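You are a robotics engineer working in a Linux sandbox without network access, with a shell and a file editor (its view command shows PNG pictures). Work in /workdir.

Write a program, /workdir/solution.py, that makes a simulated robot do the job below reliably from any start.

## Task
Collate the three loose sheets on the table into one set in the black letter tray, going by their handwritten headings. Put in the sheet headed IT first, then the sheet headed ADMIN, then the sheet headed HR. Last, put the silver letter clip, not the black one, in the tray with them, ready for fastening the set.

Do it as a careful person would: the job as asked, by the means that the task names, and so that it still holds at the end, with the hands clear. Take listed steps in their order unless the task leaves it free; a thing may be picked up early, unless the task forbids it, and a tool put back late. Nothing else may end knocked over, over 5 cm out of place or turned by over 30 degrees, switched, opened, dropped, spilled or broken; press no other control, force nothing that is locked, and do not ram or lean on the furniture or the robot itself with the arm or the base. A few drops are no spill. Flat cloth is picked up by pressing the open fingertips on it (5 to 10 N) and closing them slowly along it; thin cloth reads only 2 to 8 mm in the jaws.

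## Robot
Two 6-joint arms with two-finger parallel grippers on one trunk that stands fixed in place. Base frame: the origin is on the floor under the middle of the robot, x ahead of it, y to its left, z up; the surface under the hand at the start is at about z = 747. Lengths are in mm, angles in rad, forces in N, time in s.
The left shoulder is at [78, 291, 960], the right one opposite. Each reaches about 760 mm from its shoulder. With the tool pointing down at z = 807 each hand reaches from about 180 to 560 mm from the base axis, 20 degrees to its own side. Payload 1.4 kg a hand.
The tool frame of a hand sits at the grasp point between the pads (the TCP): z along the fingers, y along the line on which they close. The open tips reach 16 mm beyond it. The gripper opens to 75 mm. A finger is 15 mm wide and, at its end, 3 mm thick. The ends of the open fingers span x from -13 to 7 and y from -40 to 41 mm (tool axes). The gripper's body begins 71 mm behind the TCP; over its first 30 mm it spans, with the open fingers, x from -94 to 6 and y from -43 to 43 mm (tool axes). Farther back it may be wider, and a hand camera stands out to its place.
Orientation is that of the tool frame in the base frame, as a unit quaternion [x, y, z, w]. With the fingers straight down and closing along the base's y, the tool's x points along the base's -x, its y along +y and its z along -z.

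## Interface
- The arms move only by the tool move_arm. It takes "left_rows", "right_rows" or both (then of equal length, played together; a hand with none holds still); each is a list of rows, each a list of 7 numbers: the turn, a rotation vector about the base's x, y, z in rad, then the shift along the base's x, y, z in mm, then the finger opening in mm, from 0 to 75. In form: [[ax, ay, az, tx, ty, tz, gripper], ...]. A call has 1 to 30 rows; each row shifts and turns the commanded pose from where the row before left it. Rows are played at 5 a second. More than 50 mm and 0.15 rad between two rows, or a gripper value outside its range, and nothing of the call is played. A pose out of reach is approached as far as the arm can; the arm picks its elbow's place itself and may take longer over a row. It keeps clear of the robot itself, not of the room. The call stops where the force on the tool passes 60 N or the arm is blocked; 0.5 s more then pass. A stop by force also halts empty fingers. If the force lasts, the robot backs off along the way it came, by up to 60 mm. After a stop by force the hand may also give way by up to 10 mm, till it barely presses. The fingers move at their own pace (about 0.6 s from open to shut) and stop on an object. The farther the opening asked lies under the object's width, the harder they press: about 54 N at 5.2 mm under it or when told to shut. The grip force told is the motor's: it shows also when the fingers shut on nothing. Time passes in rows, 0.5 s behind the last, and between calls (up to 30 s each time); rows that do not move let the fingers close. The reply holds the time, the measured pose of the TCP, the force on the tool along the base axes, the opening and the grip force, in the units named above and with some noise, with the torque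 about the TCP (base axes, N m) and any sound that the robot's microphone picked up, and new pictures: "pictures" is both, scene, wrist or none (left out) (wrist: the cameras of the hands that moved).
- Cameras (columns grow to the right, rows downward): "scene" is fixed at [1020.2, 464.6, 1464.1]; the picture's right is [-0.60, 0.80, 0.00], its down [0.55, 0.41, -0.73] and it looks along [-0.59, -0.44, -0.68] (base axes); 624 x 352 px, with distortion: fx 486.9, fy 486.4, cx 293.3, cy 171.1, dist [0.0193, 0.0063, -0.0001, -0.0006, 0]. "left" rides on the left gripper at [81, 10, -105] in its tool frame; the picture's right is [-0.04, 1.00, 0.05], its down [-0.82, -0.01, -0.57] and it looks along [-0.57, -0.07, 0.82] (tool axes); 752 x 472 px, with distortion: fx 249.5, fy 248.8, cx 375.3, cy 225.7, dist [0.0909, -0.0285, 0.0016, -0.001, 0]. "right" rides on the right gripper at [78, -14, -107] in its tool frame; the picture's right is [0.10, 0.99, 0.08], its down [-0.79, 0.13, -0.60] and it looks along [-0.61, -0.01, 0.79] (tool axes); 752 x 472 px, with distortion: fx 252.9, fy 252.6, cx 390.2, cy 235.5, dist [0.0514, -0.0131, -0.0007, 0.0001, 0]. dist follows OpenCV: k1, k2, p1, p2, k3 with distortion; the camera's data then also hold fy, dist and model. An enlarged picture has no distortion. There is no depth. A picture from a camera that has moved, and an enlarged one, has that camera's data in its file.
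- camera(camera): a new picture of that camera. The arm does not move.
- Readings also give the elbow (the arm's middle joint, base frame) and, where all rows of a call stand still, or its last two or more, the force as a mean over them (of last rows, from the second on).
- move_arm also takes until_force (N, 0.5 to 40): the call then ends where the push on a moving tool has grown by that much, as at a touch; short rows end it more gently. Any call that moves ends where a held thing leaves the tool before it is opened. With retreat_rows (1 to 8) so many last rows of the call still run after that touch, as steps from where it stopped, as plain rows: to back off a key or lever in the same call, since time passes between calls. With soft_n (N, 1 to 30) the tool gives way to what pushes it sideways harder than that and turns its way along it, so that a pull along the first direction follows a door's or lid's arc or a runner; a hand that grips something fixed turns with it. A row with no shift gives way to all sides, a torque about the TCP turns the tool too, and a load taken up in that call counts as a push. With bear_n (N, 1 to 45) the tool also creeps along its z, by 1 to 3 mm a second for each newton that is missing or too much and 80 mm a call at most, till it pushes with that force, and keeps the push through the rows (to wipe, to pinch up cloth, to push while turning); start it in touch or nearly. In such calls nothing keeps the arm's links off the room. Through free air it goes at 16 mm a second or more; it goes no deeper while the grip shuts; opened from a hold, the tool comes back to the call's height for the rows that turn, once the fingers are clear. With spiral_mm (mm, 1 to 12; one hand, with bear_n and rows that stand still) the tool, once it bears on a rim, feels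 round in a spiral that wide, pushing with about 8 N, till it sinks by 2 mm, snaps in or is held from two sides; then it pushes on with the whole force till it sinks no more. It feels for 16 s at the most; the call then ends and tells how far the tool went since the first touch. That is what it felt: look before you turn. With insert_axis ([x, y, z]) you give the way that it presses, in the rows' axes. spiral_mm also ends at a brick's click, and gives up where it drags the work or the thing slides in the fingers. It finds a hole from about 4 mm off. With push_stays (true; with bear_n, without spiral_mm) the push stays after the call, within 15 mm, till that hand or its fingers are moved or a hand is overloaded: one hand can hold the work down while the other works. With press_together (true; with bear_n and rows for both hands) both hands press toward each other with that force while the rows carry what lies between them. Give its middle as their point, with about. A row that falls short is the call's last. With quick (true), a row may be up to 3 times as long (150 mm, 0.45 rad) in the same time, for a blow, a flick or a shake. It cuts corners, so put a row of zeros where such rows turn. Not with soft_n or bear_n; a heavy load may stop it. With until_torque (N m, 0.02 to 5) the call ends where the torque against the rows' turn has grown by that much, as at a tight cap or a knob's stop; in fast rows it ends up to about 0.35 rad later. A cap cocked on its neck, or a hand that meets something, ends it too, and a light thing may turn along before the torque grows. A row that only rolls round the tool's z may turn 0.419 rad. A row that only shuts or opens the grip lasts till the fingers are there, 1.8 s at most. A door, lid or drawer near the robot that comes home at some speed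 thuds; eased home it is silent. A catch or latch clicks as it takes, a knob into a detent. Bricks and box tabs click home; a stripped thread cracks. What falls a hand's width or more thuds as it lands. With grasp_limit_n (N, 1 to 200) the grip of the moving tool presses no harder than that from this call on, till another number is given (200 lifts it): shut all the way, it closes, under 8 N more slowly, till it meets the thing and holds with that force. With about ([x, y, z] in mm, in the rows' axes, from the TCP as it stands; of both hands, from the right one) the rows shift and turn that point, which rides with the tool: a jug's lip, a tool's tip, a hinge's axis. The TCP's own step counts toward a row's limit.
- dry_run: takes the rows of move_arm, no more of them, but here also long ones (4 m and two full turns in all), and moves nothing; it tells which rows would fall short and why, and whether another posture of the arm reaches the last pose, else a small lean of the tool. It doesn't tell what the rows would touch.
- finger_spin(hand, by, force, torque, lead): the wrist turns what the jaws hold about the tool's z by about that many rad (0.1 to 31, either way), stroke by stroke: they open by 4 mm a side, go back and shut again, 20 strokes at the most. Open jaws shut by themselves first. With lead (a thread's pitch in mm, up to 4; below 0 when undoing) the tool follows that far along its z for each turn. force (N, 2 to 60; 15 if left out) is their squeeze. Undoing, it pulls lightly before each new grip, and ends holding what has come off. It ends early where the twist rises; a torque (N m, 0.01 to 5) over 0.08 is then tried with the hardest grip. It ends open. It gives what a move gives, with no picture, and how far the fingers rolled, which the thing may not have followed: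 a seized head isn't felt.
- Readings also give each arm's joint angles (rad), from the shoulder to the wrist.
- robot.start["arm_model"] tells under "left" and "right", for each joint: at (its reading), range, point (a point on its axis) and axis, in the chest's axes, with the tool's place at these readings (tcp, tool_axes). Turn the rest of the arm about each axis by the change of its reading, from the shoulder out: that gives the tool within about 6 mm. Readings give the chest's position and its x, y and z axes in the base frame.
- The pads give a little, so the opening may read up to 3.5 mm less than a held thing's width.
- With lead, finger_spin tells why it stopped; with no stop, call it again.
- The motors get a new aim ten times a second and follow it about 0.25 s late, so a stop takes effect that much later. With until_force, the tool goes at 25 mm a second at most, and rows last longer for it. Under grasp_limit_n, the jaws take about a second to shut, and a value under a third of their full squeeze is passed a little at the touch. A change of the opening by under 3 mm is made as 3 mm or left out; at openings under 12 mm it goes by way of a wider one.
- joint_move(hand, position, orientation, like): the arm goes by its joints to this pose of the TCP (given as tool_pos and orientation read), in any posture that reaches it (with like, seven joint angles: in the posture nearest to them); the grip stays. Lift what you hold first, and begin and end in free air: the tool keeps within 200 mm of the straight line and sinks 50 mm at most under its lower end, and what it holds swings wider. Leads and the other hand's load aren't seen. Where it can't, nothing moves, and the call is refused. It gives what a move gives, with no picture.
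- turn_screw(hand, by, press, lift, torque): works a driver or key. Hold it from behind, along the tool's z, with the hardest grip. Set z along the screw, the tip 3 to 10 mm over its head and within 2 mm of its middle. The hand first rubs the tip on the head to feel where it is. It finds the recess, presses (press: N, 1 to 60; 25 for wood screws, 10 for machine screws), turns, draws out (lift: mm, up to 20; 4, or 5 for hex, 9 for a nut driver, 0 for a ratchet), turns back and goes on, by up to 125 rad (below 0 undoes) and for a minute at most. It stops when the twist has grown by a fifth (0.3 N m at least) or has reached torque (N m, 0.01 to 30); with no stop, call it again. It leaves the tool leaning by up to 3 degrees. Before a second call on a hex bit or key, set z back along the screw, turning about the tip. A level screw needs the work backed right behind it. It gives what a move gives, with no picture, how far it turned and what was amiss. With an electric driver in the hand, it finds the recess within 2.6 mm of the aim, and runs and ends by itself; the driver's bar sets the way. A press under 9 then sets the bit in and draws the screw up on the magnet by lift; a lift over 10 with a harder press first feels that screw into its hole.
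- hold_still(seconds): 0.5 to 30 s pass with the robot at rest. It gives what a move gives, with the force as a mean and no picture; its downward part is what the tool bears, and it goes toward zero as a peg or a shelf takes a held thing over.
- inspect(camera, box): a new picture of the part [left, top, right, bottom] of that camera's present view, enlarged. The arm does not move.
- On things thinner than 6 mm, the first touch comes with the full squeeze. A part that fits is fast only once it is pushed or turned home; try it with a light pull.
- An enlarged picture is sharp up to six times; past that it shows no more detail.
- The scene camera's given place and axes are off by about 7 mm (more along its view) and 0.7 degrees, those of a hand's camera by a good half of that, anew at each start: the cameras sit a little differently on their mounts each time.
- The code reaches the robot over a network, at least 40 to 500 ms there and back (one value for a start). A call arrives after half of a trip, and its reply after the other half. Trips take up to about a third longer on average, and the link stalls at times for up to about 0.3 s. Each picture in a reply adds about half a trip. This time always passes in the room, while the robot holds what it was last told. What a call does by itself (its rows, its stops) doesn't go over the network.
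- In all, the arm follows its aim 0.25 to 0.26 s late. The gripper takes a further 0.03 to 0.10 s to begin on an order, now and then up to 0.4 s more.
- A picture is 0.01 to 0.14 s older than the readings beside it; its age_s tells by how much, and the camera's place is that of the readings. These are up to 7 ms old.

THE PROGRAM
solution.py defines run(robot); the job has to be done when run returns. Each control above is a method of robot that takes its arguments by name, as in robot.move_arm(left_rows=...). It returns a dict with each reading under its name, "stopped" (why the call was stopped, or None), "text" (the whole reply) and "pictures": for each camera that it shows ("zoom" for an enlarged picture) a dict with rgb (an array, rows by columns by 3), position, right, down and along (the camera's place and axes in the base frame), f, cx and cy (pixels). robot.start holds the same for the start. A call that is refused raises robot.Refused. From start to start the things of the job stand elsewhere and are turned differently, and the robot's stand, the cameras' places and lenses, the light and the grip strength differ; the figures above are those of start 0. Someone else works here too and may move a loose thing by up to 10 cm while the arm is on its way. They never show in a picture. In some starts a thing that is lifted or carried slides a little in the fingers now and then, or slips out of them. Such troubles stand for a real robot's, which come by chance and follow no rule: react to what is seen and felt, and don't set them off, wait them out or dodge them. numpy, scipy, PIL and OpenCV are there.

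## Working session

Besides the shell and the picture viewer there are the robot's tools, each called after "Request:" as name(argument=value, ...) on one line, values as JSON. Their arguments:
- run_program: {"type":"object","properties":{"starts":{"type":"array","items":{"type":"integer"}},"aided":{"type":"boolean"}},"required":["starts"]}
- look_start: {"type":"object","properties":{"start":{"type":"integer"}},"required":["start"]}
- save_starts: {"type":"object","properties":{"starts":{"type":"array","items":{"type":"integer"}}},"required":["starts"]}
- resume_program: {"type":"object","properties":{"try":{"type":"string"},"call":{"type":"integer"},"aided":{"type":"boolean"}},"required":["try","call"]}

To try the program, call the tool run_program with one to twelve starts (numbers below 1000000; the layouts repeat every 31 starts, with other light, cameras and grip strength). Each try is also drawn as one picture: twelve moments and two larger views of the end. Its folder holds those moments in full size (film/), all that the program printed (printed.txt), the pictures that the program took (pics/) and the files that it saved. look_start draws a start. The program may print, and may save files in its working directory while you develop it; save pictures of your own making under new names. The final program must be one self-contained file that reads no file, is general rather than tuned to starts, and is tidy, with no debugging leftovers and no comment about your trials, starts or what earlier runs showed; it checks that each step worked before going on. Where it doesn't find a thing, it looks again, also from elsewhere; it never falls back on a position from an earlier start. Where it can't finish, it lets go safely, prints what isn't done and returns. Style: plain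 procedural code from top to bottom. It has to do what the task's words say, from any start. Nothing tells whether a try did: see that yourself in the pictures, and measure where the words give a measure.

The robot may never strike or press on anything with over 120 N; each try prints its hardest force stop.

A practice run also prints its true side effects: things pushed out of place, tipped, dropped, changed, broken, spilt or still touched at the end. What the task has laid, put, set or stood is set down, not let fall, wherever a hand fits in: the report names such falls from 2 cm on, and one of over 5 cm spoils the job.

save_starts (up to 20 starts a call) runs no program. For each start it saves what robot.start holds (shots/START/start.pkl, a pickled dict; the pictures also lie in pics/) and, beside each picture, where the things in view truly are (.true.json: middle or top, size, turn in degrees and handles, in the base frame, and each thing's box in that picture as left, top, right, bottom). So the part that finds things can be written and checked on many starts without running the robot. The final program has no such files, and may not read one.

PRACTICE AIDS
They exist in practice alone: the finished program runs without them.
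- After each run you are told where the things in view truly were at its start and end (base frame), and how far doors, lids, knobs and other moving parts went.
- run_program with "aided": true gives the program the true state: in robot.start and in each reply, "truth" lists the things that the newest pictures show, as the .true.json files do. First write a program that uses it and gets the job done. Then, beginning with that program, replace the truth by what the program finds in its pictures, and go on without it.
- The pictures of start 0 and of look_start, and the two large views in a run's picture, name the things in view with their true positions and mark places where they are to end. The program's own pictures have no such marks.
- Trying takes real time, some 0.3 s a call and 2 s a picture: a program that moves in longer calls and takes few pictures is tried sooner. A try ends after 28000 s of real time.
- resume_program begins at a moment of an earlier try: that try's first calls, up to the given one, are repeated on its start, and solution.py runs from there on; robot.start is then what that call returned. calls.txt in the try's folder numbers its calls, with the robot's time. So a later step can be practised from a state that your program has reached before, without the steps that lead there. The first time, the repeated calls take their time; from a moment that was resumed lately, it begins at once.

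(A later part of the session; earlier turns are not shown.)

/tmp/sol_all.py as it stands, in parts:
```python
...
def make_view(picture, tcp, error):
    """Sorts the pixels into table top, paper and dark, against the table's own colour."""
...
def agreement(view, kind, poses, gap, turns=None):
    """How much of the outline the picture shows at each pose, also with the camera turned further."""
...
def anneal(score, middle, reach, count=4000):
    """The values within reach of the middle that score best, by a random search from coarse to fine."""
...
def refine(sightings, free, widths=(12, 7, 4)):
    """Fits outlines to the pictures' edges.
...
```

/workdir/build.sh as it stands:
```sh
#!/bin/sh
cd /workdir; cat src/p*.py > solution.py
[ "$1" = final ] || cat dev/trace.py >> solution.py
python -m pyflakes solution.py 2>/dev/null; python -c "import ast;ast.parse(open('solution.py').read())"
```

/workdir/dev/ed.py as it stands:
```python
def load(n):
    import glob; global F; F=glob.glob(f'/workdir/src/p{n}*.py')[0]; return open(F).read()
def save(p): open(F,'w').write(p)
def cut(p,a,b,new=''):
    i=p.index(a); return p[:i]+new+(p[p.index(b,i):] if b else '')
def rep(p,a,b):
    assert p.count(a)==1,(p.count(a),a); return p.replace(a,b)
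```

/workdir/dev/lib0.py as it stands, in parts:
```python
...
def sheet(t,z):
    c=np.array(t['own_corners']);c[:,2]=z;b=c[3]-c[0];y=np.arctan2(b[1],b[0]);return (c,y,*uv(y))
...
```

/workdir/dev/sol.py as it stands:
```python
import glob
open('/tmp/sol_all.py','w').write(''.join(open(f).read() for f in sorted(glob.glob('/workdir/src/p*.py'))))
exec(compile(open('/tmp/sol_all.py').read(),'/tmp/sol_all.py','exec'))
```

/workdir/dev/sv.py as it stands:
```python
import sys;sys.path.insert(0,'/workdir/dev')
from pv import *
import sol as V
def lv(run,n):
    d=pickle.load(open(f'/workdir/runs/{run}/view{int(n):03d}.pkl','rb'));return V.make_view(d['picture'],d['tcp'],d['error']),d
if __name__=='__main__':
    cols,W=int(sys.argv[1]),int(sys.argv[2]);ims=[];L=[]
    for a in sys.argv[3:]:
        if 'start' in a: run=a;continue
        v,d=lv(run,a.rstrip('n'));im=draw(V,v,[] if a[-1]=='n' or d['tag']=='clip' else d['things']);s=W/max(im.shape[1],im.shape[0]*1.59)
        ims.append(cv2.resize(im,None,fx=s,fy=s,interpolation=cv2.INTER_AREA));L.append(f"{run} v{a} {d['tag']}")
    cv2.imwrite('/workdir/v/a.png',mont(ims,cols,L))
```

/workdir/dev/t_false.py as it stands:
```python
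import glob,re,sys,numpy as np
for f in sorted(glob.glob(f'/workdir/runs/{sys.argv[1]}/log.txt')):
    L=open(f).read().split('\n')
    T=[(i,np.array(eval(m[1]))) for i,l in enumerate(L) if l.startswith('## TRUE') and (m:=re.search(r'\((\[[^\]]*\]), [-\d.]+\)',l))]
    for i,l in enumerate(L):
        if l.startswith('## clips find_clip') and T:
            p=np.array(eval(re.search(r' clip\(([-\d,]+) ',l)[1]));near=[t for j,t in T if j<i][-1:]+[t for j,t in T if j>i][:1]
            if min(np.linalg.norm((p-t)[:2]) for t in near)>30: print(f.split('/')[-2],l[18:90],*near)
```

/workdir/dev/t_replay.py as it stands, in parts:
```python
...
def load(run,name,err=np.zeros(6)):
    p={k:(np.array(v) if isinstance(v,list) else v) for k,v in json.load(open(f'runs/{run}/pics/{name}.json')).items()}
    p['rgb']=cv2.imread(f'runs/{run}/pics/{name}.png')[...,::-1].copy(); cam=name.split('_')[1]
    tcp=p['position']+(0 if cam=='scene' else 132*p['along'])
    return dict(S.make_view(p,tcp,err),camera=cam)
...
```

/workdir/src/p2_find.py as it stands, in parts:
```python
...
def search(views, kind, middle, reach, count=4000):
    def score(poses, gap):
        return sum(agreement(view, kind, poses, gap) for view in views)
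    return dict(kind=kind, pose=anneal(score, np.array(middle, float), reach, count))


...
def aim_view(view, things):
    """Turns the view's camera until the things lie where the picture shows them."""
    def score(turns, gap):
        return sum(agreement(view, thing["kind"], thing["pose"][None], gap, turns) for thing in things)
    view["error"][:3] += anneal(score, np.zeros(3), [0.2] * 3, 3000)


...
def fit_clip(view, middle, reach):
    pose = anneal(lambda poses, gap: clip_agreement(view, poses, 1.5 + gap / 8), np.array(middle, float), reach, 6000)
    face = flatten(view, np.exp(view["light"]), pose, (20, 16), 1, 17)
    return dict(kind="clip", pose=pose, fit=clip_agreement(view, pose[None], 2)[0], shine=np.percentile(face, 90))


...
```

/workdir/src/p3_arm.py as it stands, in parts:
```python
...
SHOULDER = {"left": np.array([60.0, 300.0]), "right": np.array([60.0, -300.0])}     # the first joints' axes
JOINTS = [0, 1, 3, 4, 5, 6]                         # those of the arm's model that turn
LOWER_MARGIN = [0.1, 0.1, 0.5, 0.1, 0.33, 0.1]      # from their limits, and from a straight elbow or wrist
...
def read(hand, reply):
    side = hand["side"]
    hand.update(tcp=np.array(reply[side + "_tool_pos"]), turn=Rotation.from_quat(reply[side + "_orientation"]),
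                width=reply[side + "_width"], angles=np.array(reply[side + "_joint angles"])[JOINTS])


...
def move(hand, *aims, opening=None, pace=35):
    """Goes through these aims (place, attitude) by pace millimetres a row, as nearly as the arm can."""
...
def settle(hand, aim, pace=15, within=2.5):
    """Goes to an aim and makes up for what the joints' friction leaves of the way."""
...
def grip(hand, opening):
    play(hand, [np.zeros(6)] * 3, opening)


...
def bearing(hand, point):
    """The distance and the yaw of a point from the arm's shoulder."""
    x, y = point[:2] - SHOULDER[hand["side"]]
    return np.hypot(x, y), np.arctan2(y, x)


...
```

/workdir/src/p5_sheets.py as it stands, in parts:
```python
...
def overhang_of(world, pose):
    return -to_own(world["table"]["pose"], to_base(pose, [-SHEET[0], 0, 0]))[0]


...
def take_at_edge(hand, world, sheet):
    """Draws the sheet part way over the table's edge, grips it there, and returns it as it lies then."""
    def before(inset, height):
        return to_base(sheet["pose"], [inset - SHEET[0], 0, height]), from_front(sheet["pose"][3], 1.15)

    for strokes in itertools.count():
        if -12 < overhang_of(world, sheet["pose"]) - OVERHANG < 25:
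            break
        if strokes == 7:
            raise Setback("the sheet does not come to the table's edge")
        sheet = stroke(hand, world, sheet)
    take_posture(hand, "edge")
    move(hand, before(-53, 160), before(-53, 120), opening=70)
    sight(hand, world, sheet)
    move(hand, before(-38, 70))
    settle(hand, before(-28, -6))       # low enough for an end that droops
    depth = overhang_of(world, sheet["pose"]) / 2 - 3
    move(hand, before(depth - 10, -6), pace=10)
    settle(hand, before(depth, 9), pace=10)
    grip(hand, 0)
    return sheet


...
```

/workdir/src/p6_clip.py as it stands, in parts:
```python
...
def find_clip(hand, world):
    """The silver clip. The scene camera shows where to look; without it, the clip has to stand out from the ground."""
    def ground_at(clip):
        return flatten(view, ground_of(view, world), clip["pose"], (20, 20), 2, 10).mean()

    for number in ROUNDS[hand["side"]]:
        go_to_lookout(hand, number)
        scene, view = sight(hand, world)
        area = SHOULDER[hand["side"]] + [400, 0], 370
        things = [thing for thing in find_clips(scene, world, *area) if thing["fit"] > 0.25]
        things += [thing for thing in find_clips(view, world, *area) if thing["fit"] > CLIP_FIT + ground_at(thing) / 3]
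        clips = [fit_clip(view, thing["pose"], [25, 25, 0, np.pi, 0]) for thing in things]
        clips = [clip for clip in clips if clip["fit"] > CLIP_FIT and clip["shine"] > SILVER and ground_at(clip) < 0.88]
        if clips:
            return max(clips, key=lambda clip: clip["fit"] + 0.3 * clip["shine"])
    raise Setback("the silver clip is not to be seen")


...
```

```bash
cd /workdir && cat > dev/t_edge.py <<'E'
import glob,re,sys,numpy as np
rows=[]
for r in sys.argv[1:]:
    for f in sorted(glob.glob(f'runs/{r}_*/log.txt')):
        L=open(f).read().split('\n')
        T=[(i,l.split()[2],[np.array(eval(m)) for m in re.findall(r'\[\[.*?\]\]',l)],eval(l.split()[3]),float(l.split()[4])) for i,l in enumerate(L) if l.startswith('## TRUE')]
        for k,(i,tag,S,tp,ty) in enumerate(T):
            if tag!='take_at_edge' or len(S)<3 or L[i+1].startswith('Setback'): continue
            nxt=next((t for t in T[k+1:] if t[1]=='file_sheet'),None); prv=T[k-1]
            if not nxt or len(nxt[2])<3 or len(prv[2])<3: continue
            j=int(np.argmin([s[:2,0].mean() for s in S]))
            def tcp(l): return np.array(list(map(float,re.search(r'-> \[(.*?)\]',l)[1].split())))
            def sh(key): return np.array(list(map(float,re.search(r'\((.*?)\)',next(l for l in L[i::-1] if key in l))[1].split('|')[1].split())))
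            def own(p,tp,ty): a=np.radians(ty); return (p-tp)@np.array([[np.cos(a),np.sin(a),0],[-np.sin(a),np.cos(a),0],[0,0,1]]).T
            p=own(tcp(next(l for l in L[i::-1] if 'take_at_edge/grip' in l))+sh(' take_at_edge r v'),tp,ty)
            e=next(l for l in L[i::-1] if ' take_at_edge r v' in l); m=re.search(r'sheet\((.*?) (.*?)\)',e); es=own(np.array(eval(m[1])),tp,ty)
            N=[own(tcp(l)+sh(' rehearse r v'),nxt[3],nxt[4]) for l in L[i:nxt[0]] if 'file_sheet/nudge r' in l]
            rows.append((f[5:-8],j,'over',int(-S[j][:2,0].mean()-279),'sheeterr',int(es[0]-S[j][:,0].mean()),'inset',int(p[0]-S[j][:2,0].mean()),'h',int(p[2]),'rel',*[np.int32(n[[0,2]]).tolist() for n in N],'end',nxt[2][j][:2].tolist()))
if __name__=='__main__':
    for r in rows: print(*r)
E
python dev/t_edge.py 044; python dev/t_edge.py 039 | grep -E "367|337"; grep -hE "^Setback" runs/044_*/log.txt | cut -c1-100; python dev/t_false.py '044*'; grep -E "world v" runs/044_start{367,337}/log.txt | cut -c1-220
```

```text
044_start1025 1 over 51 sheeterr 4 inset 26 h 13 rel [-117, 33] [-153, 62] end [[-138, 111, 22], [-145, -97, 4]]
044_start1025 2 over 78 sheeterr 7 inset 31 h 4 rel [-111, 35] [-150, 64] end [[-138, 105, 20], [-140, -104, 12]]
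044_start337 1 over 76 sheeterr 25 inset 48 h 7 rel [-117, 37] [-156, 65] end [[-171, 101, 12], [-169, -108, 22]]
044_start337 2 over 61 sheeterr 5 inset 32 h 7 rel [-118, 35] [-157, 61] end [[-147, 101, 8], [-153, -109, 13]]
044_start367 1 over 65 sheeterr 8 inset 30 h 11 rel [-122, 38] [-160, 69] end [[-181, 96, 18], [-163, -108, 50]]
044_start367 2 over 61 sheeterr 0 inset 25 h 9 rel [-118, 39] [-156, 69] end [[-147, 107, 9], [-149, -102, 26]]
044_start77 1 over -33 sheeterr -1 inset 27 h 16 rel [-110, 46] [-152, 74] end [[-130, 101, 6], [-140, -108, 6]]
044_start77 2 over 39 sheeterr 5 inset 29 h 16 rel [-119, 46] [-160, 72] end [[-141, 105, 6], [-147, -105, 8]]
039_start337 1 over 73 sheeterr 22 inset 46 h 7 rel [-117, 33] [-154, 65] end [[-166, 102, 6], [-169, -109, 14]]
039_start337 2 over 61 sheeterr 5 inset 29 h 7 rel [-119, 36] [-159, 63] end [[-154, 98, 6], [-155, -112, 11]]
039_start367 1 over 75 sheeterr -1 inset 21 h 12 rel [-121, 38] [-160, 68] end [[-153, 106, 6], [-159, -104, 4]]
039_start367 2 over 63 sheeterr 1 inset 23 h 10 rel [-124, 39] [-161, 70] end [[-151, 106, 6], [-155, -104, 7]]
Setback: the clip is no longer where it was seen
Setback: the clip does not lie in the tray
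044_start337  v69 clip(461,392,757 91.0) fit0.59 shine1.39 hand [-3,130,246] [481. 433. 765.] [400. 437. 765.]
044_start77  v79 clip(853,30,748 -214.0) fit0.48 shine0.68 hand [624,-1,263] [478. 438. 748.] [478.  94. 753.]
044_start77  v83 clip(470,59,748 114.5) fit0.58 shine0.54 hand [348,-11,256] [478. 438. 748.] [478.  94. 753.]
runs/044_start367/log.txt:## 6 world v1(0.0 -0.0 0.1|2 0 1) v2(-2.4 -2.7 -0.4|-1 -5 -1) v3(0.2 1.2 0.6|0 5 -4)
runs/044_start367/log.txt:## 11 world v4(0.2 -0.1 0.1|1 -1 1) v5(-3.4 -2.1 -0.5|2 -7 -1) v6(-0.7 0.9 -0.2|-3 7 -4) tray(486,134,756 48.3 s1.051)0.90 table(323,-93,756 48.3)0.63 sheet(267,289,756 32.3)0.64 sheet(754,15,75
runs/044_start337/log.txt:## 6 world v1(0.1 -0.2 0.9|3 2 0) v2(1.8 0.2 -5.1|2 -8 -6) v3(-0.2 -0.5 1.8|-4 5 1) tray(480,145,757 51.6 s1.113)0.75 table(367,-119,757 51.5)0.90 sheet(255,288,757 35.7)0.77 sheet(757,42,757 65
```

```bash
cd /workdir && export OMP_NUM_THREADS=1 && grep -E "^##|Setback" runs/044_start77/log.txt | grep -v TRUE | tail -18 | cut -c1-150; grep -E "^##|Setback" runs/044_start337/log.txt | grep -E "clip" | grep -v TRUE| tail -12 | cut -c1-150; python - <<'E'
import sys; sys.argv=['','027','028','030','031','033','034','039','041','044']; sys.path.insert(0,'dev')
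import numpy as np
from t_edge import rows
A=np.array([(r[7],r[11][0]-r[7],np.mean([c[0] for c in r[-1]]),r[5],r[1]) for r in rows if len(r)==15])
for lo,hi in((0,18),(18,22),(22,26),(26,30),(30,36),(36,60)):
    m=(A[:,0]>=lo)&(A[:,0]<hi); print(lo,hi,m.sum(),'pull',np.round(np.percentile(A[m,2]-A[m,1],[0,25,50,75,100])),'end',np.round(np.percentile(A[m,2],[0,25,50,75,100])))
print('end',np.percentile(A[:,2],[0,2,10,50,90,100]),'sheeterr',np.percentile(A[:,3],[0,2,10,50,90,98,100]))
E
python dev/sv.py 2 700 044_start77 76 77
```

```text
## clips find_clip v72 clip(484,417,748 124.1) fit0.48 shine0.45 hand [54,144,255]
## clips clip_near v73 clip(482,436,748 122.3) fit0.67 shine2.11 hand [-24,4,135]
## clips clip_near v74 clip(475,445,748 124.6) fit0.55 shine0.45 hand [-24,4,68]
## clips clip_near v75 clip(473,449,748 123.3) fit0.54 shine0.49 hand [-11,1,38]
## 308 take_clip done cpu 119
## 332 find_clip l v76 v77 (-6.4 -2.9 -3.1|-7 10 7) 100/57 77/0
## clips find_clip v79 clip(853,30,748 -214.0) fit0.48 shine0.68 hand [624,-1,263]
Setback: the clip does not lie in the tray
## 338 find_clip l v80 v81 (-6.4 -2.9 -3.3|-6 9 6) 100/49 77/0
## clips find_clip v83 clip(470,59,748 114.5) fit0.58 shine0.54 hand [348,-11,256]
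## clips clip_near v84 clip(480,85,748 72.7) fit0.55 shine1.86 hand [-31,-6,133]
## clips clip_near v85 clip(476,91,748 70.3) fit0.53 shine0.49 hand [-14,-6,73]
## clips clip_near v86 clip(473,98,748 79.4) fit0.53 shine0.40 hand [-13,-3,39]
## clips clip_near v87 clip(472,98,748 78.8) fit0.52 shine0.40 hand [-7,-2,41]
## 365 take_clip done cpu 141
## 388 find_clip l v88 v89 (-0.9 -0.0 0.1|6 -10 1) 100/80 76/0
## clips find_clip v91 clip(481,92,748 72.2) fit0.54 shine0.64 hand [216,209,257]
## 388 add_clip done cpu 145
## clips clip_near v70 clip(471,386,757 87.1) fit0.64 shine0.78 hand [8,1,129]
## clips clip_near v71 clip(472,389,757 87.4) fit0.59 shine1.48 hand [-3,-10,63]
## 258 draw_clip_nearer done cpu 125
## 262 find_clip l v72 v73 (3.5 1.2 -3.9|7 0 4) 45/82 80/0
## clips find_clip v75 clip(399,443,757 89.9) fit0.64 shine1.76 hand [-68,59,258]
## clips clip_near v76 clip(410,441,757 88.3) fit0.64 shine0.74 hand [-5,11,131]
## clips clip_near v77 clip(409,441,757 89.6) fit0.58 shine0.80 hand [-7,1,72]
## clips clip_near v78 clip(410,442,757 83.7) fit0.55 shine1.67 hand [-8,0,39]
## 278 take_clip done cpu 144
## 300 find_clip l v79 v80 (2.8 0.6 -4.7|5 6 1) 45/70 80/35
## clips find_clip v82 clip(445,133,757 41.8) fit0.51 shine0.58 hand [88,262,252]
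## 300 add_clip done cpu 148
0 18 20 pull [-14.  -6.  -4.  -1.   7.] end [-154. -145. -137. -137. -132.]
18 22 28 pull [-19.  -5.  -2.   1.  10.] end [-160. -148. -144. -141. -136.]
22 26 46 pull [-8. -3. -1.  3.  9.] end [-154. -148. -146. -143. -136.]
26 30 42 pull [-18.  -6.   0.   4.  10.] end [-160. -150. -145. -143. -135.]
30 36 10 pull [-20.  -8.  -4.   2.   5.] end [-172. -157. -152. -146. -139.]
36 60 8 pull [-8. -6. -4.  4. 18.] end [-171. -169. -164. -159. -144.]
end [-172.   -168.85 -156.   -144.75 -137.5  -132.  ] sheeterr [-31.  -17.9  -7.    0.    5.5  21.8  27. ]
```

View /workdir/v/a.png

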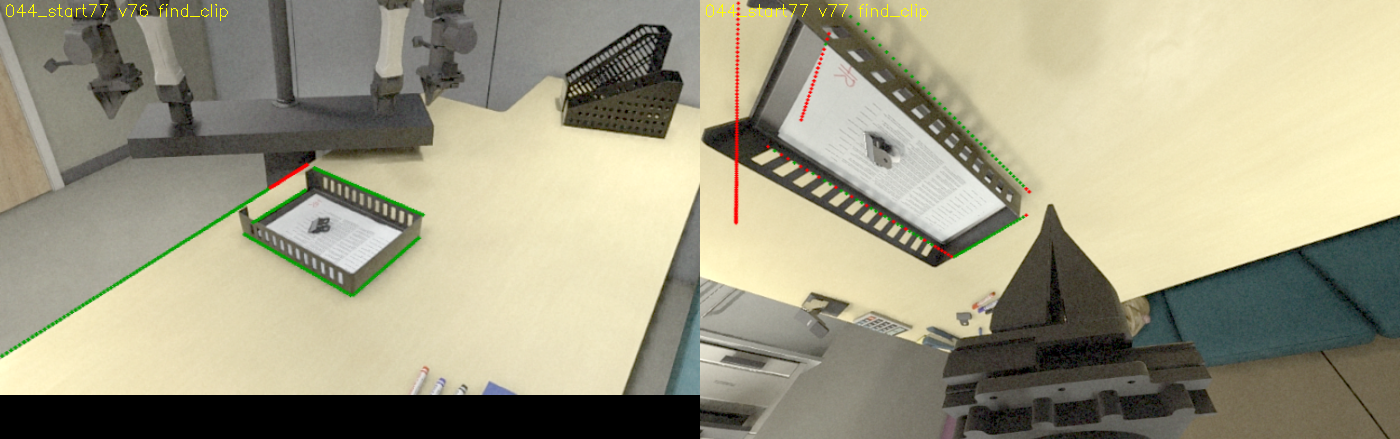

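```bash
cd /workdir && export OMP_NUM_THREADS=1; cat > dev/t_aim.py <<'E'
import glob,re,sys,pickle,numpy as np,time
sys.path.insert(0,'/workdir'); import solution as S
from multiprocessing import Pool
from scipy.spatial.transform import Rotation as R
VAR={'now':(lambda g:g,3000),'half':(lambda g:max(g/2,4),3000),'half8':(lambda g:max(g/2,4),8000),'third':(lambda g:3+g/3,8000)}
def job(a):
    d,n,tag,side=a; D=pickle.load(open(d+'/view%03d.pkl'%n,'rb')); things=D['things']; out={}
    v=S.make_view(D['picture'],D['tcp'],D['error'])
    for k,(g,c) in VAR.items():
        v['error']=np.zeros(6); t0=time.process_time()
        v['error'][:3]+=S.anneal(lambda turns,gap:sum(S.agreement(v,t['kind'],t['pose'][None],g(gap),turns) for t in things),np.zeros(3),[.2]*3,c)
        S.refine([(v,things)],[(v['error'],np.zeros(6),S.HAND_ERROR)],(16,10,6,4))
        out[k]=(sum(S.agreement(v,t['kind'],t['pose'][None],4)[0] for t in things),v['error'].copy(),time.process_time()-t0)
    return d.split('/')[-1],n,tag,side,out
if __name__=='__main__':
    A=[]
    for r in ('034','039','041','044'):
        for f in sorted(glob.glob(f'/workdir/runs/{r}_*/log.txt')):
            for l in open(f):
                m=re.match(r'## \d+ (\S+) ([lr]) v(\d+) v(\d+)',l)
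                if m: A.append((f[:-8],int(m[4]),m[1],m[2]))
    A=[a for i,a in enumerate(A) if a[2]=='find_clip' or i%4==0]; print(len(A),flush=True)
    with Pool() as p: Rr=p.map(job,A,4)
    pickle.dump(Rr,open('/workdir/dev/aim.pkl','wb'))
E
cat > dev/t_aim2.py <<'E'
import pickle,numpy as np,collections
R=pickle.load(open('/workdir/dev/aim.pkl','rb'))
for k in R[0][4]:
    bad=collections.Counter()
    for d,n,tag,side,o in R:
        b=max(o.values(),key=lambda x:x[0])
        if b[0]-o[k][0]>.05 and np.degrees(np.linalg.norm((b[1]-o[k][1])[:3]))>2: bad[tag+side]+=1
    print(k,sum(bad.values()),dict(bad),'t%.2f'%np.mean([r[4][k][2] for r in R]))
print(collections.Counter(r[2]+r[3] for r in R))
E
timeout 570 python dev/t_aim.py && python dev/t_aim2.py
```

```text
281
now 4 {'find_clipl': 4} t0.65
half 0 {} t0.65
half8 0 {} t1.06
third 2 {'find_clipl': 2} t1.03
Counter({'find_clipl': 112, 'stroke:overr': 32, 'stroker': 31, 'take_at_edger': 17, 'find_headed:overl': 15, 'find_headed:overr': 15, 'rehearser': 14, 'check_filedr': 12, 'file_sheetr': 9, 'rehearsel': 6, 'scoopl': 6, 'check_filedl': 6, 'file_sheetl': 5, 'put_tray_backl': 1})
```

```bash
cd /workdir && python - <<'E'
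import sys; sys.path.insert(0,'dev')
from ed import *
p=load(2)
p=rep(p,'''    """Turns the view's camera until the things lie where the picture shows them."""
    def score(turns, gap):
        return sum(agreement(view, thing["kind"], thing["pose"][None], gap, turns) for thing in things)
    view["error"][:3] += anneal(score, np.zeros(3), [0.2] * 3, 3000)
''','''    """Turns the view's camera until the things lie where the picture shows them."""
    def score(turns, gap):      # narrow gaps tell the tray's rim from the slots under it
        return sum(agreement(view, thing["kind"], thing["pose"][None], max(gap / 2, 4), turns) for thing in things)
    view["error"][:3] += anneal(score, np.zeros(3), [0.2] * 3)
''')
save(p)
p=load(5)
p=rep(p,'''    depth = overhang_of(world, sheet["pose"]) / 2 - 3
    move(hand, before(depth - 10, -6), pace=10)
    settle(hand, before(depth, 9), pace=10)
''','''    depth = min(overhang_of(world, sheet["pose"]) - 25, 42)
    move(hand, before(depth - 8, -6), before(depth, 9), pace=10)
    grip(hand, 30)      # the lower finger lifts the end
    settle(hand, before(min(depth, 24), 9), pace=10)
''')
save(p)
p=load(6)
p=rep(p,'''        clips = [fit_clip(view, thing["pose"], [25, 25, 0, np.pi, 0]) for thing in things]
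''','''        clips = [fit_clip(view, thing["pose"], [25, 25, 0, np.pi, 0])
                 for thing in things if bearing(hand, thing["pose"])[0] < REACH]
''')
save(p)
p=load(3)
p=rep(p,'''JOINTS = [0''','''REACH = 720                                         # of the fingertips on the table, from that axis
JOINTS = [0''')
save(p)
E
./build.sh; awk 'length>122{print FILENAME": "FNR": "length}' src/*.py
```

```text
(no output)
```

Request:
run_program(starts=[28,150,367,77,66,1019,128,355], aided=true)

```text
start 28: the program ran to its end; ended at 502 s after 290 calls; force stops 0; side effects: none; picture: runs/045_start28/film.png
truly, at the start (base frame, mm): document middle [267.0, 287.0, 746.0], its own corners [[85.0, 300.0, 747.0], [194.0, 121.0, 748.0], [448.0, 274.0, 746.0], [340.0, 453.0, 752.0]], 100% lying open; tray top [485.0, 125.0, 750.0], turned -43.0 degrees; document middle [697.0, -35.0, 746.0], its own corners [[540.0, -127.0, 747.0], [731.0, -213.0, 746.0], [853.0, 58.0, 746.0], [662.0, 143.0, 750.0]], 100% lying open; document middle [751.0, -1.0, 746.0], its own corners [[587.0, -79.0, 746.0], [770.0, -181.0, 748.0], [914.0, 78.0, 749.0], [731.0, 180.0, 749.0]], 100% lying open; letter clip middle [549.0, 477.0, 753.0], turned 76.0 degrees; letter tray middle [485.0, 125.0, 778.0], turned -43.0 degrees; silver clip jaw middle [556.0, 476.0, 758.0], turned to -0.0 degrees (shut 0.0, open 30.0)
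truly, at the end (base frame, mm): document middle [475.0, 129.0, 750.0], its own corners [[296.0, 98.0, 751.0], [444.0, -51.0, 751.0], [654.0, 159.0, 750.0], [506.0, 308.0, 754.0]], 100% lying open; tray top [483.0, 119.0, 750.0], turned -44.0 degrees; document middle [495.0, 120.0, 750.0], its own corners [[316.0, 90.0, 751.0], [463.0, -59.0, 751.0], [674.0, 150.0, 750.0], [527.0, 299.0, 752.0]], 100% lying open; document middle [491.0, 120.0, 751.0], its own corners [[312.0, 86.0, 752.0], [463.0, -60.0, 753.0], [669.0, 154.0, 753.0], [518.0, 299.0, 755.0]], 100% lying open; letter clip middle [448.0, 102.0, 758.0], turned 25.0 degrees; letter tray middle [483.0, 119.0, 778.0], turned -44.0 degrees; silver clip jaw middle [451.0, 95.0, 763.0], turned to -0.0 degrees (shut 0.0, open 30.0)
truly, parts that move: silver clip jaw turns from 0 (shut) to 30 (open) degrees: -0 at the start, -0 to -0 on the way, -0 at the end; clear key slides from 0 (shut) to 2 (open) mm: -0 at the start, -0 to -0 on the way, -0 at the end; one key slides from 0 (shut) to 2 (open) mm: -0 at the start, -0 to -0 on the way, -0 at the end; black clip jaw turns from 0 (shut) to 30 (open) degrees: -0 at the start, -0 to -0 on the way, -0 at the end

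start 150: the program ran to its end; ended at 514 s after 278 calls; force stops 0; side effects: none; picture: runs/045_start150/film.png
truly, at the start (base frame, mm): document middle [264.0, 290.0, 753.0], its own corners [[83.0, 298.0, 755.0], [197.0, 121.0, 755.0], [446.0, 282.0, 753.0], [332.0, 458.0, 759.0]], 100% lying open; tray top [487.0, 135.0, 757.0], turned -41.0 degrees; document middle [704.0, -28.0, 754.0], its own corners [[555.0, -132.0, 754.0], [753.0, -203.0, 753.0], [852.0, 77.0, 754.0], [655.0, 147.0, 757.0]], 100% lying open; document middle [757.0, 18.0, 753.0], its own corners [[596.0, -66.0, 753.0], [782.0, -162.0, 755.0], [918.0, 102.0, 756.0], [732.0, 198.0, 757.0]], 100% lying open; letter clip middle [544.0, 486.0, 761.0], turned 125.0 degrees; letter tray middle [487.0, 135.0, 785.0], turned -41.0 degrees; silver clip jaw middle [550.0, 490.0, 766.0], turned to -0.0 degrees (shut 0.0, open 30.0)
truly, at the end (base frame, mm): document middle [490.0, 151.0, 757.0], its own corners [[313.0, 110.0, 758.0], [469.0, -30.0, 760.0], [667.0, 192.0, 757.0], [510.0, 331.0, 760.0]], 100% lying open; tray top [487.0, 135.0, 757.0], turned -41.0 degrees; document middle [501.0, 141.0, 758.0], its own corners [[324.0, 100.0, 758.0], [481.0, -39.0, 764.0], [678.0, 183.0, 757.0], [521.0, 319.0, 758.0]], 100% lying open; document middle [488.0, 131.0, 759.0], its own corners [[311.0, 91.0, 759.0], [466.0, -50.0, 767.0], [666.0, 170.0, 760.0], [510.0, 311.0, 766.0]], 100% lying open; letter clip middle [441.0, 117.0, 765.0], turned 82.0 degrees; silver clip jaw middle [448.0, 116.0, 770.0], turned to -0.0 degrees (shut 0.0, open 30.0); letter tray middle [487.0, 135.0, 785.0], turned -41.0 degrees
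truly, parts that move: silver clip jaw turns from 0 (shut) to 30 (open) degrees: -0 at the start, -0 to -0 on the way, -0 at the end; punch lever turns from 0 (shut) to 30 (open) degrees: -0 at the start, -0 to -0 on the way, -0 at the end; clear key slides from 0 (shut) to 2 (open) mm: -0 at the start, -0 to -0 on the way, -0 at the end; one key slides from 0 (shut) to 2 (open) mm: -0 at the start, -0 to -0 on the way, -0 at the end; zero key slides from 0 (shut) to 2 (open) mm: -0 at the start, -0 to -0 on the way, -0 at the end

start 367: the program ran to its end; ended at 514 s after 284 calls; force stops 0; side effects: none; picture: runs/045_start367/film.png
truly, at the start (base frame, mm): document middle [264.0, 290.0, 753.0], its own corners [[82.0, 298.0, 755.0], [197.0, 121.0, 755.0], [446.0, 283.0, 753.0], [332.0, 459.0, 759.0]], 100% lying open; tray top [487.0, 135.0, 757.0], turned -41.0 degrees; document middle [704.0, -27.0, 754.0], its own corners [[555.0, -132.0, 754.0], [753.0, -202.0, 753.0], [852.0, 77.0, 754.0], [655.0, 147.0, 757.0]], 100% lying open; document middle [757.0, 18.0, 753.0], its own corners [[596.0, -66.0, 753.0], [782.0, -162.0, 755.0], [918.0, 102.0, 756.0], [732.0, 198.0, 757.0]], 100% lying open; letter clip middle [544.0, 487.0, 761.0], turned 125.0 degrees; letter tray middle [487.0, 135.0, 785.0], turned -41.0 degrees; silver clip jaw middle [550.0, 491.0, 766.0], turned to -0.0 degrees (shut 0.0, open 30.0)
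truly, at the end (base frame, mm): document middle [485.0, 152.0, 757.0], its own corners [[309.0, 108.0, 758.0], [467.0, -29.0, 757.0], [662.0, 195.0, 757.0], [504.0, 332.0, 764.0]], 100% lying open; tray top [487.0, 135.0, 757.0], turned -41.0 degrees; document middle [484.0, 126.0, 757.0], its own corners [[306.0, 87.0, 758.0], [461.0, -55.0, 757.0], [661.0, 164.0, 757.0], [506.0, 306.0, 759.0]], 100% lying open; document middle [487.0, 133.0, 758.0], its own corners [[310.0, 92.0, 759.0], [467.0, -47.0, 760.0], [664.0, 175.0, 760.0], [507.0, 314.0, 763.0]], 100% lying open; letter clip middle [441.0, 113.0, 765.0], turned 81.0 degrees; letter tray middle [487.0, 135.0, 785.0], turned -41.0 degrees; silver clip jaw middle [448.0, 111.0, 770.0], turned to -0.0 degrees (shut 0.0, open 30.0)
truly, parts that move: silver clip jaw turns from 0 (shut) to 30 (open) degrees: -0 at the start, -0 to -0 on the way, -0 at the end; punch lever turns from 0 (shut) to 30 (open) degrees: -0 at the start, -0 to -0 on the way, -0 at the end; clear key slides from 0 (shut) to 2 (open) mm: -0 at the start, -0 to -0 on the way, -0 at the end; one key slides from 0 (shut) to 2 (open) mm: -0 at the start, -0 to -0 on the way, -0 at the end; zero key slides from 0 (shut) to 2 (open) mm: -0 at the start, -0 to -0 on the way, -0 at the end

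start 77: the program ran to its end; ended at 609 s after 360 calls; force stops 0; side effects: none; picture: runs/045_start77/film.png
truly, at the start (base frame, mm): document middle [286.0, 274.0, 741.0], its own corners [[105.0, 281.0, 742.0], [219.0, 105.0, 742.0], [468.0, 267.0, 745.0], [353.0, 443.0, 746.0]], 100% lying open; tray top [509.0, 122.0, 744.0], turned -41.0 degrees; document middle [728.0, -40.0, 741.0], its own corners [[582.0, -148.0, 742.0], [781.0, -214.0, 740.0], [875.0, 68.0, 741.0], [676.0, 133.0, 746.0]], 100% lying open; document middle [780.0, 9.0, 740.0], its own corners [[620.0, -77.0, 740.0], [808.0, -171.0, 742.0], [940.0, 95.0, 743.0], [753.0, 189.0, 744.0]], 100% lying open; letter clip middle [554.0, 477.0, 748.0], turned 35.0 degrees; letter tray middle [509.0, 122.0, 774.0], turned -41.0 degrees; silver clip jaw middle [558.0, 472.0, 753.0], turned to -0.0 degrees (shut 0.0, open 30.0)
truly, at the end (base frame, mm): document middle [508.0, 123.0, 745.0], its own corners [[332.0, 77.0, 745.0], [492.0, -58.0, 746.0], [683.0, 169.0, 744.0], [523.0, 303.0, 756.0]], 100% lying open; tray top [503.0, 124.0, 744.0], turned -42.0 degrees; document middle [514.0, 121.0, 746.0], its own corners [[337.0, 82.0, 746.0], [492.0, -59.0, 746.0], [692.0, 161.0, 745.0], [537.0, 301.0, 756.0]], 100% lying open; document middle [509.0, 125.0, 746.0], its own corners [[331.0, 90.0, 746.0], [484.0, -54.0, 748.0], [688.0, 161.0, 748.0], [535.0, 305.0, 759.0]], 100% lying open; letter clip middle [468.0, 117.0, 753.0], turned -7.0 degrees; silver clip jaw middle [467.0, 110.0, 758.0], turned to -0.0 degrees (shut 0.0, open 30.0); letter tray middle [503.0, 124.0, 774.0], turned -42.0 degrees
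truly, parts that move: silver clip jaw turns from 0 (shut) to 30 (open) degrees: -0 at the start, -0 to -0 on the way, -0 at the end; punch lever turns from 0 (shut) to 30 (open) degrees: -0 at the start, -0 to -0 on the way, -0 at the end; clear key slides from 0 (shut) to 2 (open) mm: -0 at the start, -0 to -0 on the way, -0 at the end

start 66: the program ran to its end; ended at 637 s after 335 calls; force stops 0; side effects: none; picture: runs/045_start66/film.png
truly, at the start (base frame, mm): document middle [268.0, 273.0, 761.0], its own corners [[87.0, 287.0, 762.0], [194.0, 107.0, 762.0], [450.0, 259.0, 760.0], [342.0, 439.0, 766.0]], 100% lying open; tray top [485.0, 110.0, 764.0], turned -43.0 degrees; document middle [694.0, -61.0, 761.0], its own corners [[543.0, -162.0, 762.0], [739.0, -237.0, 760.0], [845.0, 40.0, 761.0], [649.0, 115.0, 764.0]], 100% lying open; document middle [751.0, -17.0, 760.0], its own corners [[586.0, -95.0, 760.0], [769.0, -198.0, 762.0], [915.0, 61.0, 763.0], [732.0, 164.0, 764.0]], 100% lying open; letter clip middle [571.0, 375.0, 768.0], turned -116.0 degrees; letter tray middle [485.0, 110.0, 791.0], turned -43.0 degrees; silver clip jaw middle [565.0, 378.0, 773.0], turned to -0.0 degrees (shut 0.0, open 30.0)
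truly, at the end (base frame, mm): document middle [484.0, 108.0, 764.0], its own corners [[306.0, 69.0, 765.0], [461.0, -72.0, 764.0], [661.0, 147.0, 764.0], [506.0, 288.0, 770.0]], 100% lying open; tray top [485.0, 110.0, 764.0], turned -43.0 degrees; document middle [487.0, 101.0, 765.0], its own corners [[308.0, 69.0, 766.0], [458.0, -78.0, 764.0], [666.0, 134.0, 764.0], [517.0, 281.0, 769.0]], 100% lying open; document middle [486.0, 108.0, 766.0], its own corners [[308.0, 69.0, 766.0], [463.0, -72.0, 767.0], [663.0, 147.0, 767.0], [509.0, 288.0, 774.0]], 100% lying open; letter clip middle [468.0, 76.0, 773.0], turned -162.0 degrees; letter tray middle [485.0, 110.0, 791.0], turned -43.0 degrees; silver clip jaw middle [466.0, 83.0, 778.0], turned to -0.0 degrees (shut 0.0, open 30.0)
truly, parts that move: silver clip jaw turns from 0 (shut) to 30 (open) degrees: -0 at the start, -0 to -0 on the way, -0 at the end; punch lever turns from 0 (shut) to 30 (open) degrees: -0 at the start, -0 to -0 on the way, -0 at the end; clear key slides from 0 (shut) to 2 (open) mm: -0 at the start, -0 to -0 on the way, -0 at the end; one key slides from 0 (shut) to 2 (open) mm: -0 at the start, -0 to -0 on the way, -0 at the end; zero key slides from 0 (shut) to 2 (open) mm: -0 at the start, -0 to -0 on the way, -0 at the end; ink pad lid turns from 0 (shut) to 180 (open) degrees: -0 at the start, -0 to -0 on the way, -0 at the end

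start 1019: the program ran to its end; ended at 497 s after 305 calls; force stops 0; side effects: none; picture: runs/045_start1019/film.png
truly, at the start (base frame, mm): document middle [253.0, 282.0, 758.0], its own corners [[72.0, 280.0, 759.0], [195.0, 110.0, 760.0], [435.0, 284.0, 757.0], [312.0, 454.0, 763.0]], 100% lying open; tray top [484.0, 138.0, 761.0], turned -38.0 degrees; document middle [708.0, -13.0, 758.0], its own corners [[566.0, -126.0, 759.0], [768.0, -184.0, 757.0], [850.0, 101.0, 758.0], [648.0, 159.0, 761.0]], 100% lying open; document middle [760.0, 36.0, 757.0], its own corners [[603.0, -56.0, 757.0], [795.0, -142.0, 759.0], [916.0, 128.0, 760.0], [725.0, 215.0, 761.0]], 100% lying open; letter clip middle [481.0, 433.0, 765.0], turned -6.0 degrees; letter tray middle [484.0, 138.0, 790.0], turned -38.0 degrees; silver clip jaw middle [481.0, 426.0, 770.0], turned to -0.0 degrees (shut 0.0, open 30.0)
truly, at the end (base frame, mm): document middle [474.0, 142.0, 762.0], its own corners [[298.0, 97.0, 763.0], [457.0, -39.0, 761.0], [650.0, 187.0, 761.0], [490.0, 322.0, 767.0]], 100% lying open; tray top [485.0, 138.0, 761.0], turned -38.0 degrees; document middle [475.0, 141.0, 762.0], its own corners [[300.0, 93.0, 763.0], [461.0, -41.0, 762.0], [651.0, 188.0, 762.0], [489.0, 322.0, 767.0]], 100% lying open; document middle [490.0, 144.0, 763.0], its own corners [[315.0, 97.0, 763.0], [476.0, -37.0, 764.0], [666.0, 191.0, 764.0], [505.0, 325.0, 770.0]], 100% lying open; letter clip middle [445.0, 128.0, 770.0], turned -49.0 degrees; silver clip jaw middle [440.0, 123.0, 775.0], turned to -0.0 degrees (shut 0.0, open 30.0); letter tray middle [485.0, 138.0, 790.0], turned -38.0 degrees
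truly, parts that move: silver clip jaw turns from 0 (shut) to 30 (open) degrees: -0 at the start, -0 to -0 on the way, -0 at the end; punch pins slides from 0 (shut) to 8 (open) mm: -0 at the start, -0 to -0 on the way, -0 at the end; punch lever turns from 0 (shut) to 30 (open) degrees: -0 at the start, -0 to -0 on the way, -0 at the end

start 128: the program ran to its end; ended at 546 s after 327 calls; force stops 0; side effects: none; picture: runs/045_start128/film.png
truly, at the start (base frame, mm): document middle [268.0, 273.0, 761.0], its own corners [[87.0, 287.0, 762.0], [194.0, 107.0, 762.0], [450.0, 259.0, 760.0], [342.0, 439.0, 766.0]], 100% lying open; tray top [485.0, 110.0, 764.0], turned -43.0 degrees; document middle [694.0, -61.0, 761.0], its own corners [[543.0, -162.0, 762.0], [739.0, -237.0, 760.0], [845.0, 40.0, 761.0], [649.0, 115.0, 764.0]], 100% lying open; document middle [751.0, -17.0, 760.0], its own corners [[586.0, -95.0, 760.0], [769.0, -198.0, 762.0], [915.0, 61.0, 763.0], [732.0, 164.0, 764.0]], 100% lying open; letter clip middle [571.0, 375.0, 768.0], turned -116.0 degrees; letter tray middle [485.0, 110.0, 791.0], turned -43.0 degrees; silver clip jaw middle [565.0, 378.0, 773.0], turned to -0.0 degrees (shut 0.0, open 30.0)
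truly, at the end (base frame, mm): document middle [479.0, 117.0, 764.0], its own corners [[301.0, 80.0, 766.0], [455.0, -63.0, 766.0], [657.0, 155.0, 764.0], [503.0, 297.0, 770.0]], 100% lying open; tray top [485.0, 109.0, 764.0], turned -43.0 degrees; document middle [470.0, 89.0, 767.0], its own corners [[306.0, 58.0, 798.0], [453.0, -77.0, 801.0], [647.0, 127.0, 765.0], [493.0, 269.0, 768.0]], 100% lying open; document middle [477.0, 105.0, 767.0], its own corners [[304.0, 69.0, 788.0], [455.0, -71.0, 789.0], [655.0, 143.0, 767.0], [500.0, 285.0, 771.0]], 100% lying open; letter clip middle [442.0, 100.0, 773.0], turned -157.0 degrees; silver clip jaw middle [440.0, 106.0, 778.0], turned to -0.0 degrees (shut 0.0, open 30.0); letter tray middle [485.0, 109.0, 791.0], turned -43.0 degrees
truly, parts that move: silver clip jaw turns from 0 (shut) to 30 (open) degrees: -0 at the start, -0 to -0 on the way, -0 at the end; punch lever turns from 0 (shut) to 30 (open) degrees: -0 at the start, -0 to -0 on the way, -0 at the end; clear key slides from 0 (shut) to 2 (open) mm: -0 at the start, -0 to -0 on the way, -0 at the end

start 355: the program ran to its end; ended at 679 s after 435 calls; force stops 0; side effects: none; picture: runs/045_start355/film.png
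truly, at the start (base frame, mm): document middle [297.0, 263.0, 754.0], its own corners [[117.0, 291.0, 755.0], [210.0, 103.0, 756.0], [476.0, 236.0, 758.0], [383.0, 423.0, 759.0]], 100% lying open; tray top [501.0, 84.0, 758.0], turned -48.0 degrees; document middle [693.0, -101.0, 754.0], its own corners [[531.0, -186.0, 755.0], [718.0, -281.0, 753.0], [854.0, -17.0, 754.0], [667.0, 77.0, 767.0]], 100% lying open; document middle [756.0, -62.0, 754.0], its own corners [[587.0, -128.0, 754.0], [761.0, -244.0, 755.0], [926.0, 3.0, 757.0], [751.0, 119.0, 757.0]], 100% lying open; letter clip middle [549.0, 386.0, 761.0], turned -179.0 degrees; letter tray middle [501.0, 84.0, 788.0], turned -48.0 degrees; silver clip jaw middle [549.0, 393.0, 766.0], turned to -0.0 degrees (shut 0.0, open 30.0)
truly, at the end (base frame, mm): document middle [481.0, 70.0, 758.0], its own corners [[304.0, 28.0, 759.0], [461.0, -111.0, 759.0], [658.0, 111.0, 758.0], [501.0, 250.0, 760.0]], 100% lying open; tray top [482.0, 74.0, 758.0], turned -43.0 degrees; document middle [486.0, 76.0, 758.0], its own corners [[308.0, 38.0, 759.0], [462.0, -105.0, 759.0], [664.0, 114.0, 758.0], [510.0, 256.0, 760.0]], 100% lying open; document middle [485.0, 73.0, 759.0], its own corners [[307.0, 32.0, 761.0], [464.0, -108.0, 762.0], [662.0, 113.0, 761.0], [505.0, 253.0, 763.0]], 100% lying open; letter clip middle [446.0, 61.0, 766.0], turned 109.0 degrees; silver clip jaw middle [453.0, 63.0, 771.0], turned to -0.0 degrees (shut 0.0, open 30.0); letter tray middle [482.0, 74.0, 788.0], turned -43.0 degrees
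truly, parts that move: silver clip jaw turns from 0 (shut) to 30 (open) degrees: -0 at the start, -0 to -0 on the way, -0 at the end; punch lever turns from 0 (shut) to 30 (open) degrees: -0 at the start, -0 to -0 on the way, -0 at the end; clear key slides from 0 (shut) to 2 (open) mm: -0 at the start, -0 to -0 on the way, -0 at the end; one key slides from 0 (shut) to 2 (open) mm: -0 at the start, -0 to -0 on the way, -0 at the end; zero key slides from 0 (shut) to 2 (open) mm: -0 at the start, -0 to -0 on the way, -0 at the end
```

```bash
cd /workdir; rm -rf bak/src_045; cp -r src bak/src_045; python dev/t_edge.py 045; grep -HE "^Setback|put_tray_back done" runs/045_*/log.txt | cut -c10-110; python dev/t_false.py '045*'; grep -n -A22 -m1 "take_at_edge r v" runs/045_start128/log.txt | cut -c1-170; grep -m3 -E "rehearse r|stroke:over" runs/045_start128/log.txt | cut -c1-170
```

```text
045_start1019 1 over 54 sheeterr 4 inset 26 h 11 rel [-124, 39] [-162, 67] end [[-150, 111, 6], [-152, -99, 5]]
045_start1019 2 over 63 sheeterr -2 inset 21 h 11 rel [-124, 36] [-160, 66] end [[-138, 102, 6], [-141, -109, 7]]
045_start128 1 over 67 sheeterr 0 inset 23 h 10 rel [-115, 36] [-153, 67] end [[-159, 96, 35], [-159, -106, 41]]
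045_start128 2 over 65 sheeterr 7 inset 31 h 8 rel [-112, 38] [-152, 65] end [[-148, 104, 19], [-149, -104, 25]]
045_start150 1 over 77 sheeterr -31 inset -8 h 12 rel [-125, 38] [-161, 70] end [[-133, 100, 6], [-135, -108, 19]]
045_start150 2 over 59 sheeterr -2 inset 21 h 12 rel [-124, 39] [-163, 69] end [[-149, 104, 6], [-153, -105, 14]]
045_start28 1 over 71 sheeterr -4 inset 18 h 10 rel [-125, 39] [-164, 68] end [[-137, 100, 7], [-142, -109, 5]]
045_start28 2 over 51 sheeterr -2 inset 20 h 10 rel [-125, 38] [-164, 68] end [[-143, 100, 7], [-143, -110, 7]]
045_start355 1 over 72 sheeterr -15 inset 6 h 7 rel [-127, 35] [-165, 66] end [[-140, 110, 7], [-143, -100, 7]]
045_start355 2 over 61 sheeterr -7 inset 16 h 8 rel [-127, 36] [-166, 66] end [[-144, 106, 8], [-144, -103, 9]]
045_start367 1 over 73 sheeterr -2 inset 19 h 14 rel [-124, 39] [-162, 68] end [[-155, 105, 6], [-160, -105, 4]]
045_start367 2 over 64 sheeterr -2 inset 21 h 12 rel [-123, 37] [-161, 69] end [[-149, 105, 6], [-150, -104, 7]]
045_start66 1 over 74 sheeterr 4 inset 27 h 10 rel [-119, 35] [-156, 69] end [[-151, 101, 6], [-156, -108, 5]]
045_start66 2 over 63 sheeterr 3 inset 25 h 8 rel [-119, 36] [-156, 67] end [[-151, 103, 6], [-149, -107, 7]]
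045_start77 1 over -119 sheeterr 3 inset 24 h 17 rel [-121, 45] [-162, 72] end [[-142, 95, 6], [-144, -115, 6]]
045_start77 2 over 54 sheeterr 6 inset 28 h 17 rel [-119, 45] [-162, 70] end [[-140, 104, 6], [-146, -106, 8]]
start128/log.txt:Setback: the clip is no longer where it was seen
start28/log.txt:## put_tray_back done
start355/log.txt:Setback: the clip is no longer where it was seen
start355/log.txt:Setback: the clip is not in the fingers
start66/log.txt:Setback: the clip is no longer where it was seen
start77/log.txt:## put_tray_back done
start77/log.txt:## put_tray_back done
045_start128  v70 clip(624,290,760 -29.8) fit0.65 shine1.48 hand [-239,-68,225] [571. 375. 768.] [532. 367. 768.]
045_start66  v74 clip(652,315,760 -27.9) fit0.68 shine1.74 hand [-263,-93,231] [571. 375. 768.] [552. 413. 768.]
105:## 113 take_at_edge r v34 v35 (1.5 2.6 0.4|0 -9 -3) 97/24 57/21 58/40 54/28 sheet(532,-212,760 61.8)
106-   114 file_sheet/take_at_edge/move r [13,25,-55] -> [ 446.3 -370.1  833.4] F [-1,-1,1] w 69.8  
107-   115 file_sheet/take_at_edge/settle/move r [2,11,-77] -> [ 447.9 -360.6  755.4] F [-2,0,3] w 69.8  
108-   116 file_sheet/take_at_edge/move r [34,63,16] -> [ 479.  -294.   764.4] F [2,-2,-2] w 69.8  
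109-   117 file_sheet/take_at_edge/grip r [0,0,0] -> [ 479.  -294.   764.4] F [3,-3,-3] w 29.6  
110-   118 file_sheet/take_at_edge/settle/move r [-6,-19,7] -> [ 471.1 -308.1  769.9] F [-2,4,0] w 29.6  
111-   119 file_sheet/take_at_edge/settle/nudge r [1,-3,1] -> [ 474.5 -311.8  773.5] F [0,2,-1] w 29.6  
112-   120 file_sheet/take_at_edge/grip r [0,0,0] -> [ 473.8 -311.6  773.3] F [0,1,0] w 1.6  
113-## 120 take_at_edge done cpu 67
114-## TRUE take_at_edge [485,110,760] 47 [[-146,114,6],[-150,-96,6],[147,-102,4],[151,108,11]]1.0 [[-373,-188,21],[-320,-390,23],[-36,-318,0],[-87,-114,4]]1.0 [[-81,-214
115-   122 file_sheet/move r [50,166,370] -> [ 529.9 -150.7 1140.6] F [-4,-1,-5] w 1.6  
116-   124 file_sheet/move r [-49,262,-114] -> [ 478.2  113.8 1027.2] F [5,4,0] w 1.6  
117-   125 file_sheet/move r [-101,-108,-207] -> [378.1   5.9 830.5] F [0,1,-1] w 1.6  
118-   126 file_sheet/settle/move r [23,20,-21] -> [401.4  23.2 810. ] F [-3,-3,3] w 1.6  
119-   127 file_sheet/settle/nudge r [0,2,-1] -> [400.6  24.8 809.9] F [-2,-1,2] w 1.6  
120-   128 file_sheet/nudge r [0,0,6] -> [399.1  23.3 805.8] F [1,0,-3] w 20.3  
121-   129 file_sheet/nudge r [-28,-30,28] -> [371.4  -2.9 836.7] F [0,3,-3] w 20.3  
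122-   130 file_sheet/check_filed/go_to_lookout/rise/move r [0,0,103] -> [368.   -4.6 936.6] F [-2,-1,-3] w 20.3  
123-   131 file_sheet/check_filed/go_to_lookout/move r [-2,-370,97] -> [ 370.8 -374.  1035.1] F [5,0,3] w 0.0  
124-## 133 check_filed r v36 v37 (-0.5 2.1 -0.6|3 4 -2) 79/40 80/76 73/73
125-## 133 file_sheet done cpu 72
126-## TRUE file_sheet [485,109,760] 47 [[-142,112,6],[-143,-98,6],[154,-99,4],[155,109,11]]1.0 [[-159,96,35],[-159,-106,41],[127,-111,5],[128,99,8]]1.0 [[-80,-213,1],[-3
127-In the tray: the sheet headed ADMIN.
## 61 rehearse r v24 v25 (-1.6 1.5 -1.5|8 0 -9) 98/62 77/46 60/24 31/14
## 85 stroke:over r v28 v29 (-0.4 2.1 -0.6|4 4 -4) 95/42 70/66 74/64 50/56 sheet(595,-157,760 66.8) sheet(752,-16,760 60.8)
## 109 stroke:over r v32 v33 (-0.3 2.1 -0.5|4 4 -4) 98/42 56/53 58/66 54/55 sheet(752,-16,760 60.8) sheet(532,-212,760 61.7)
```

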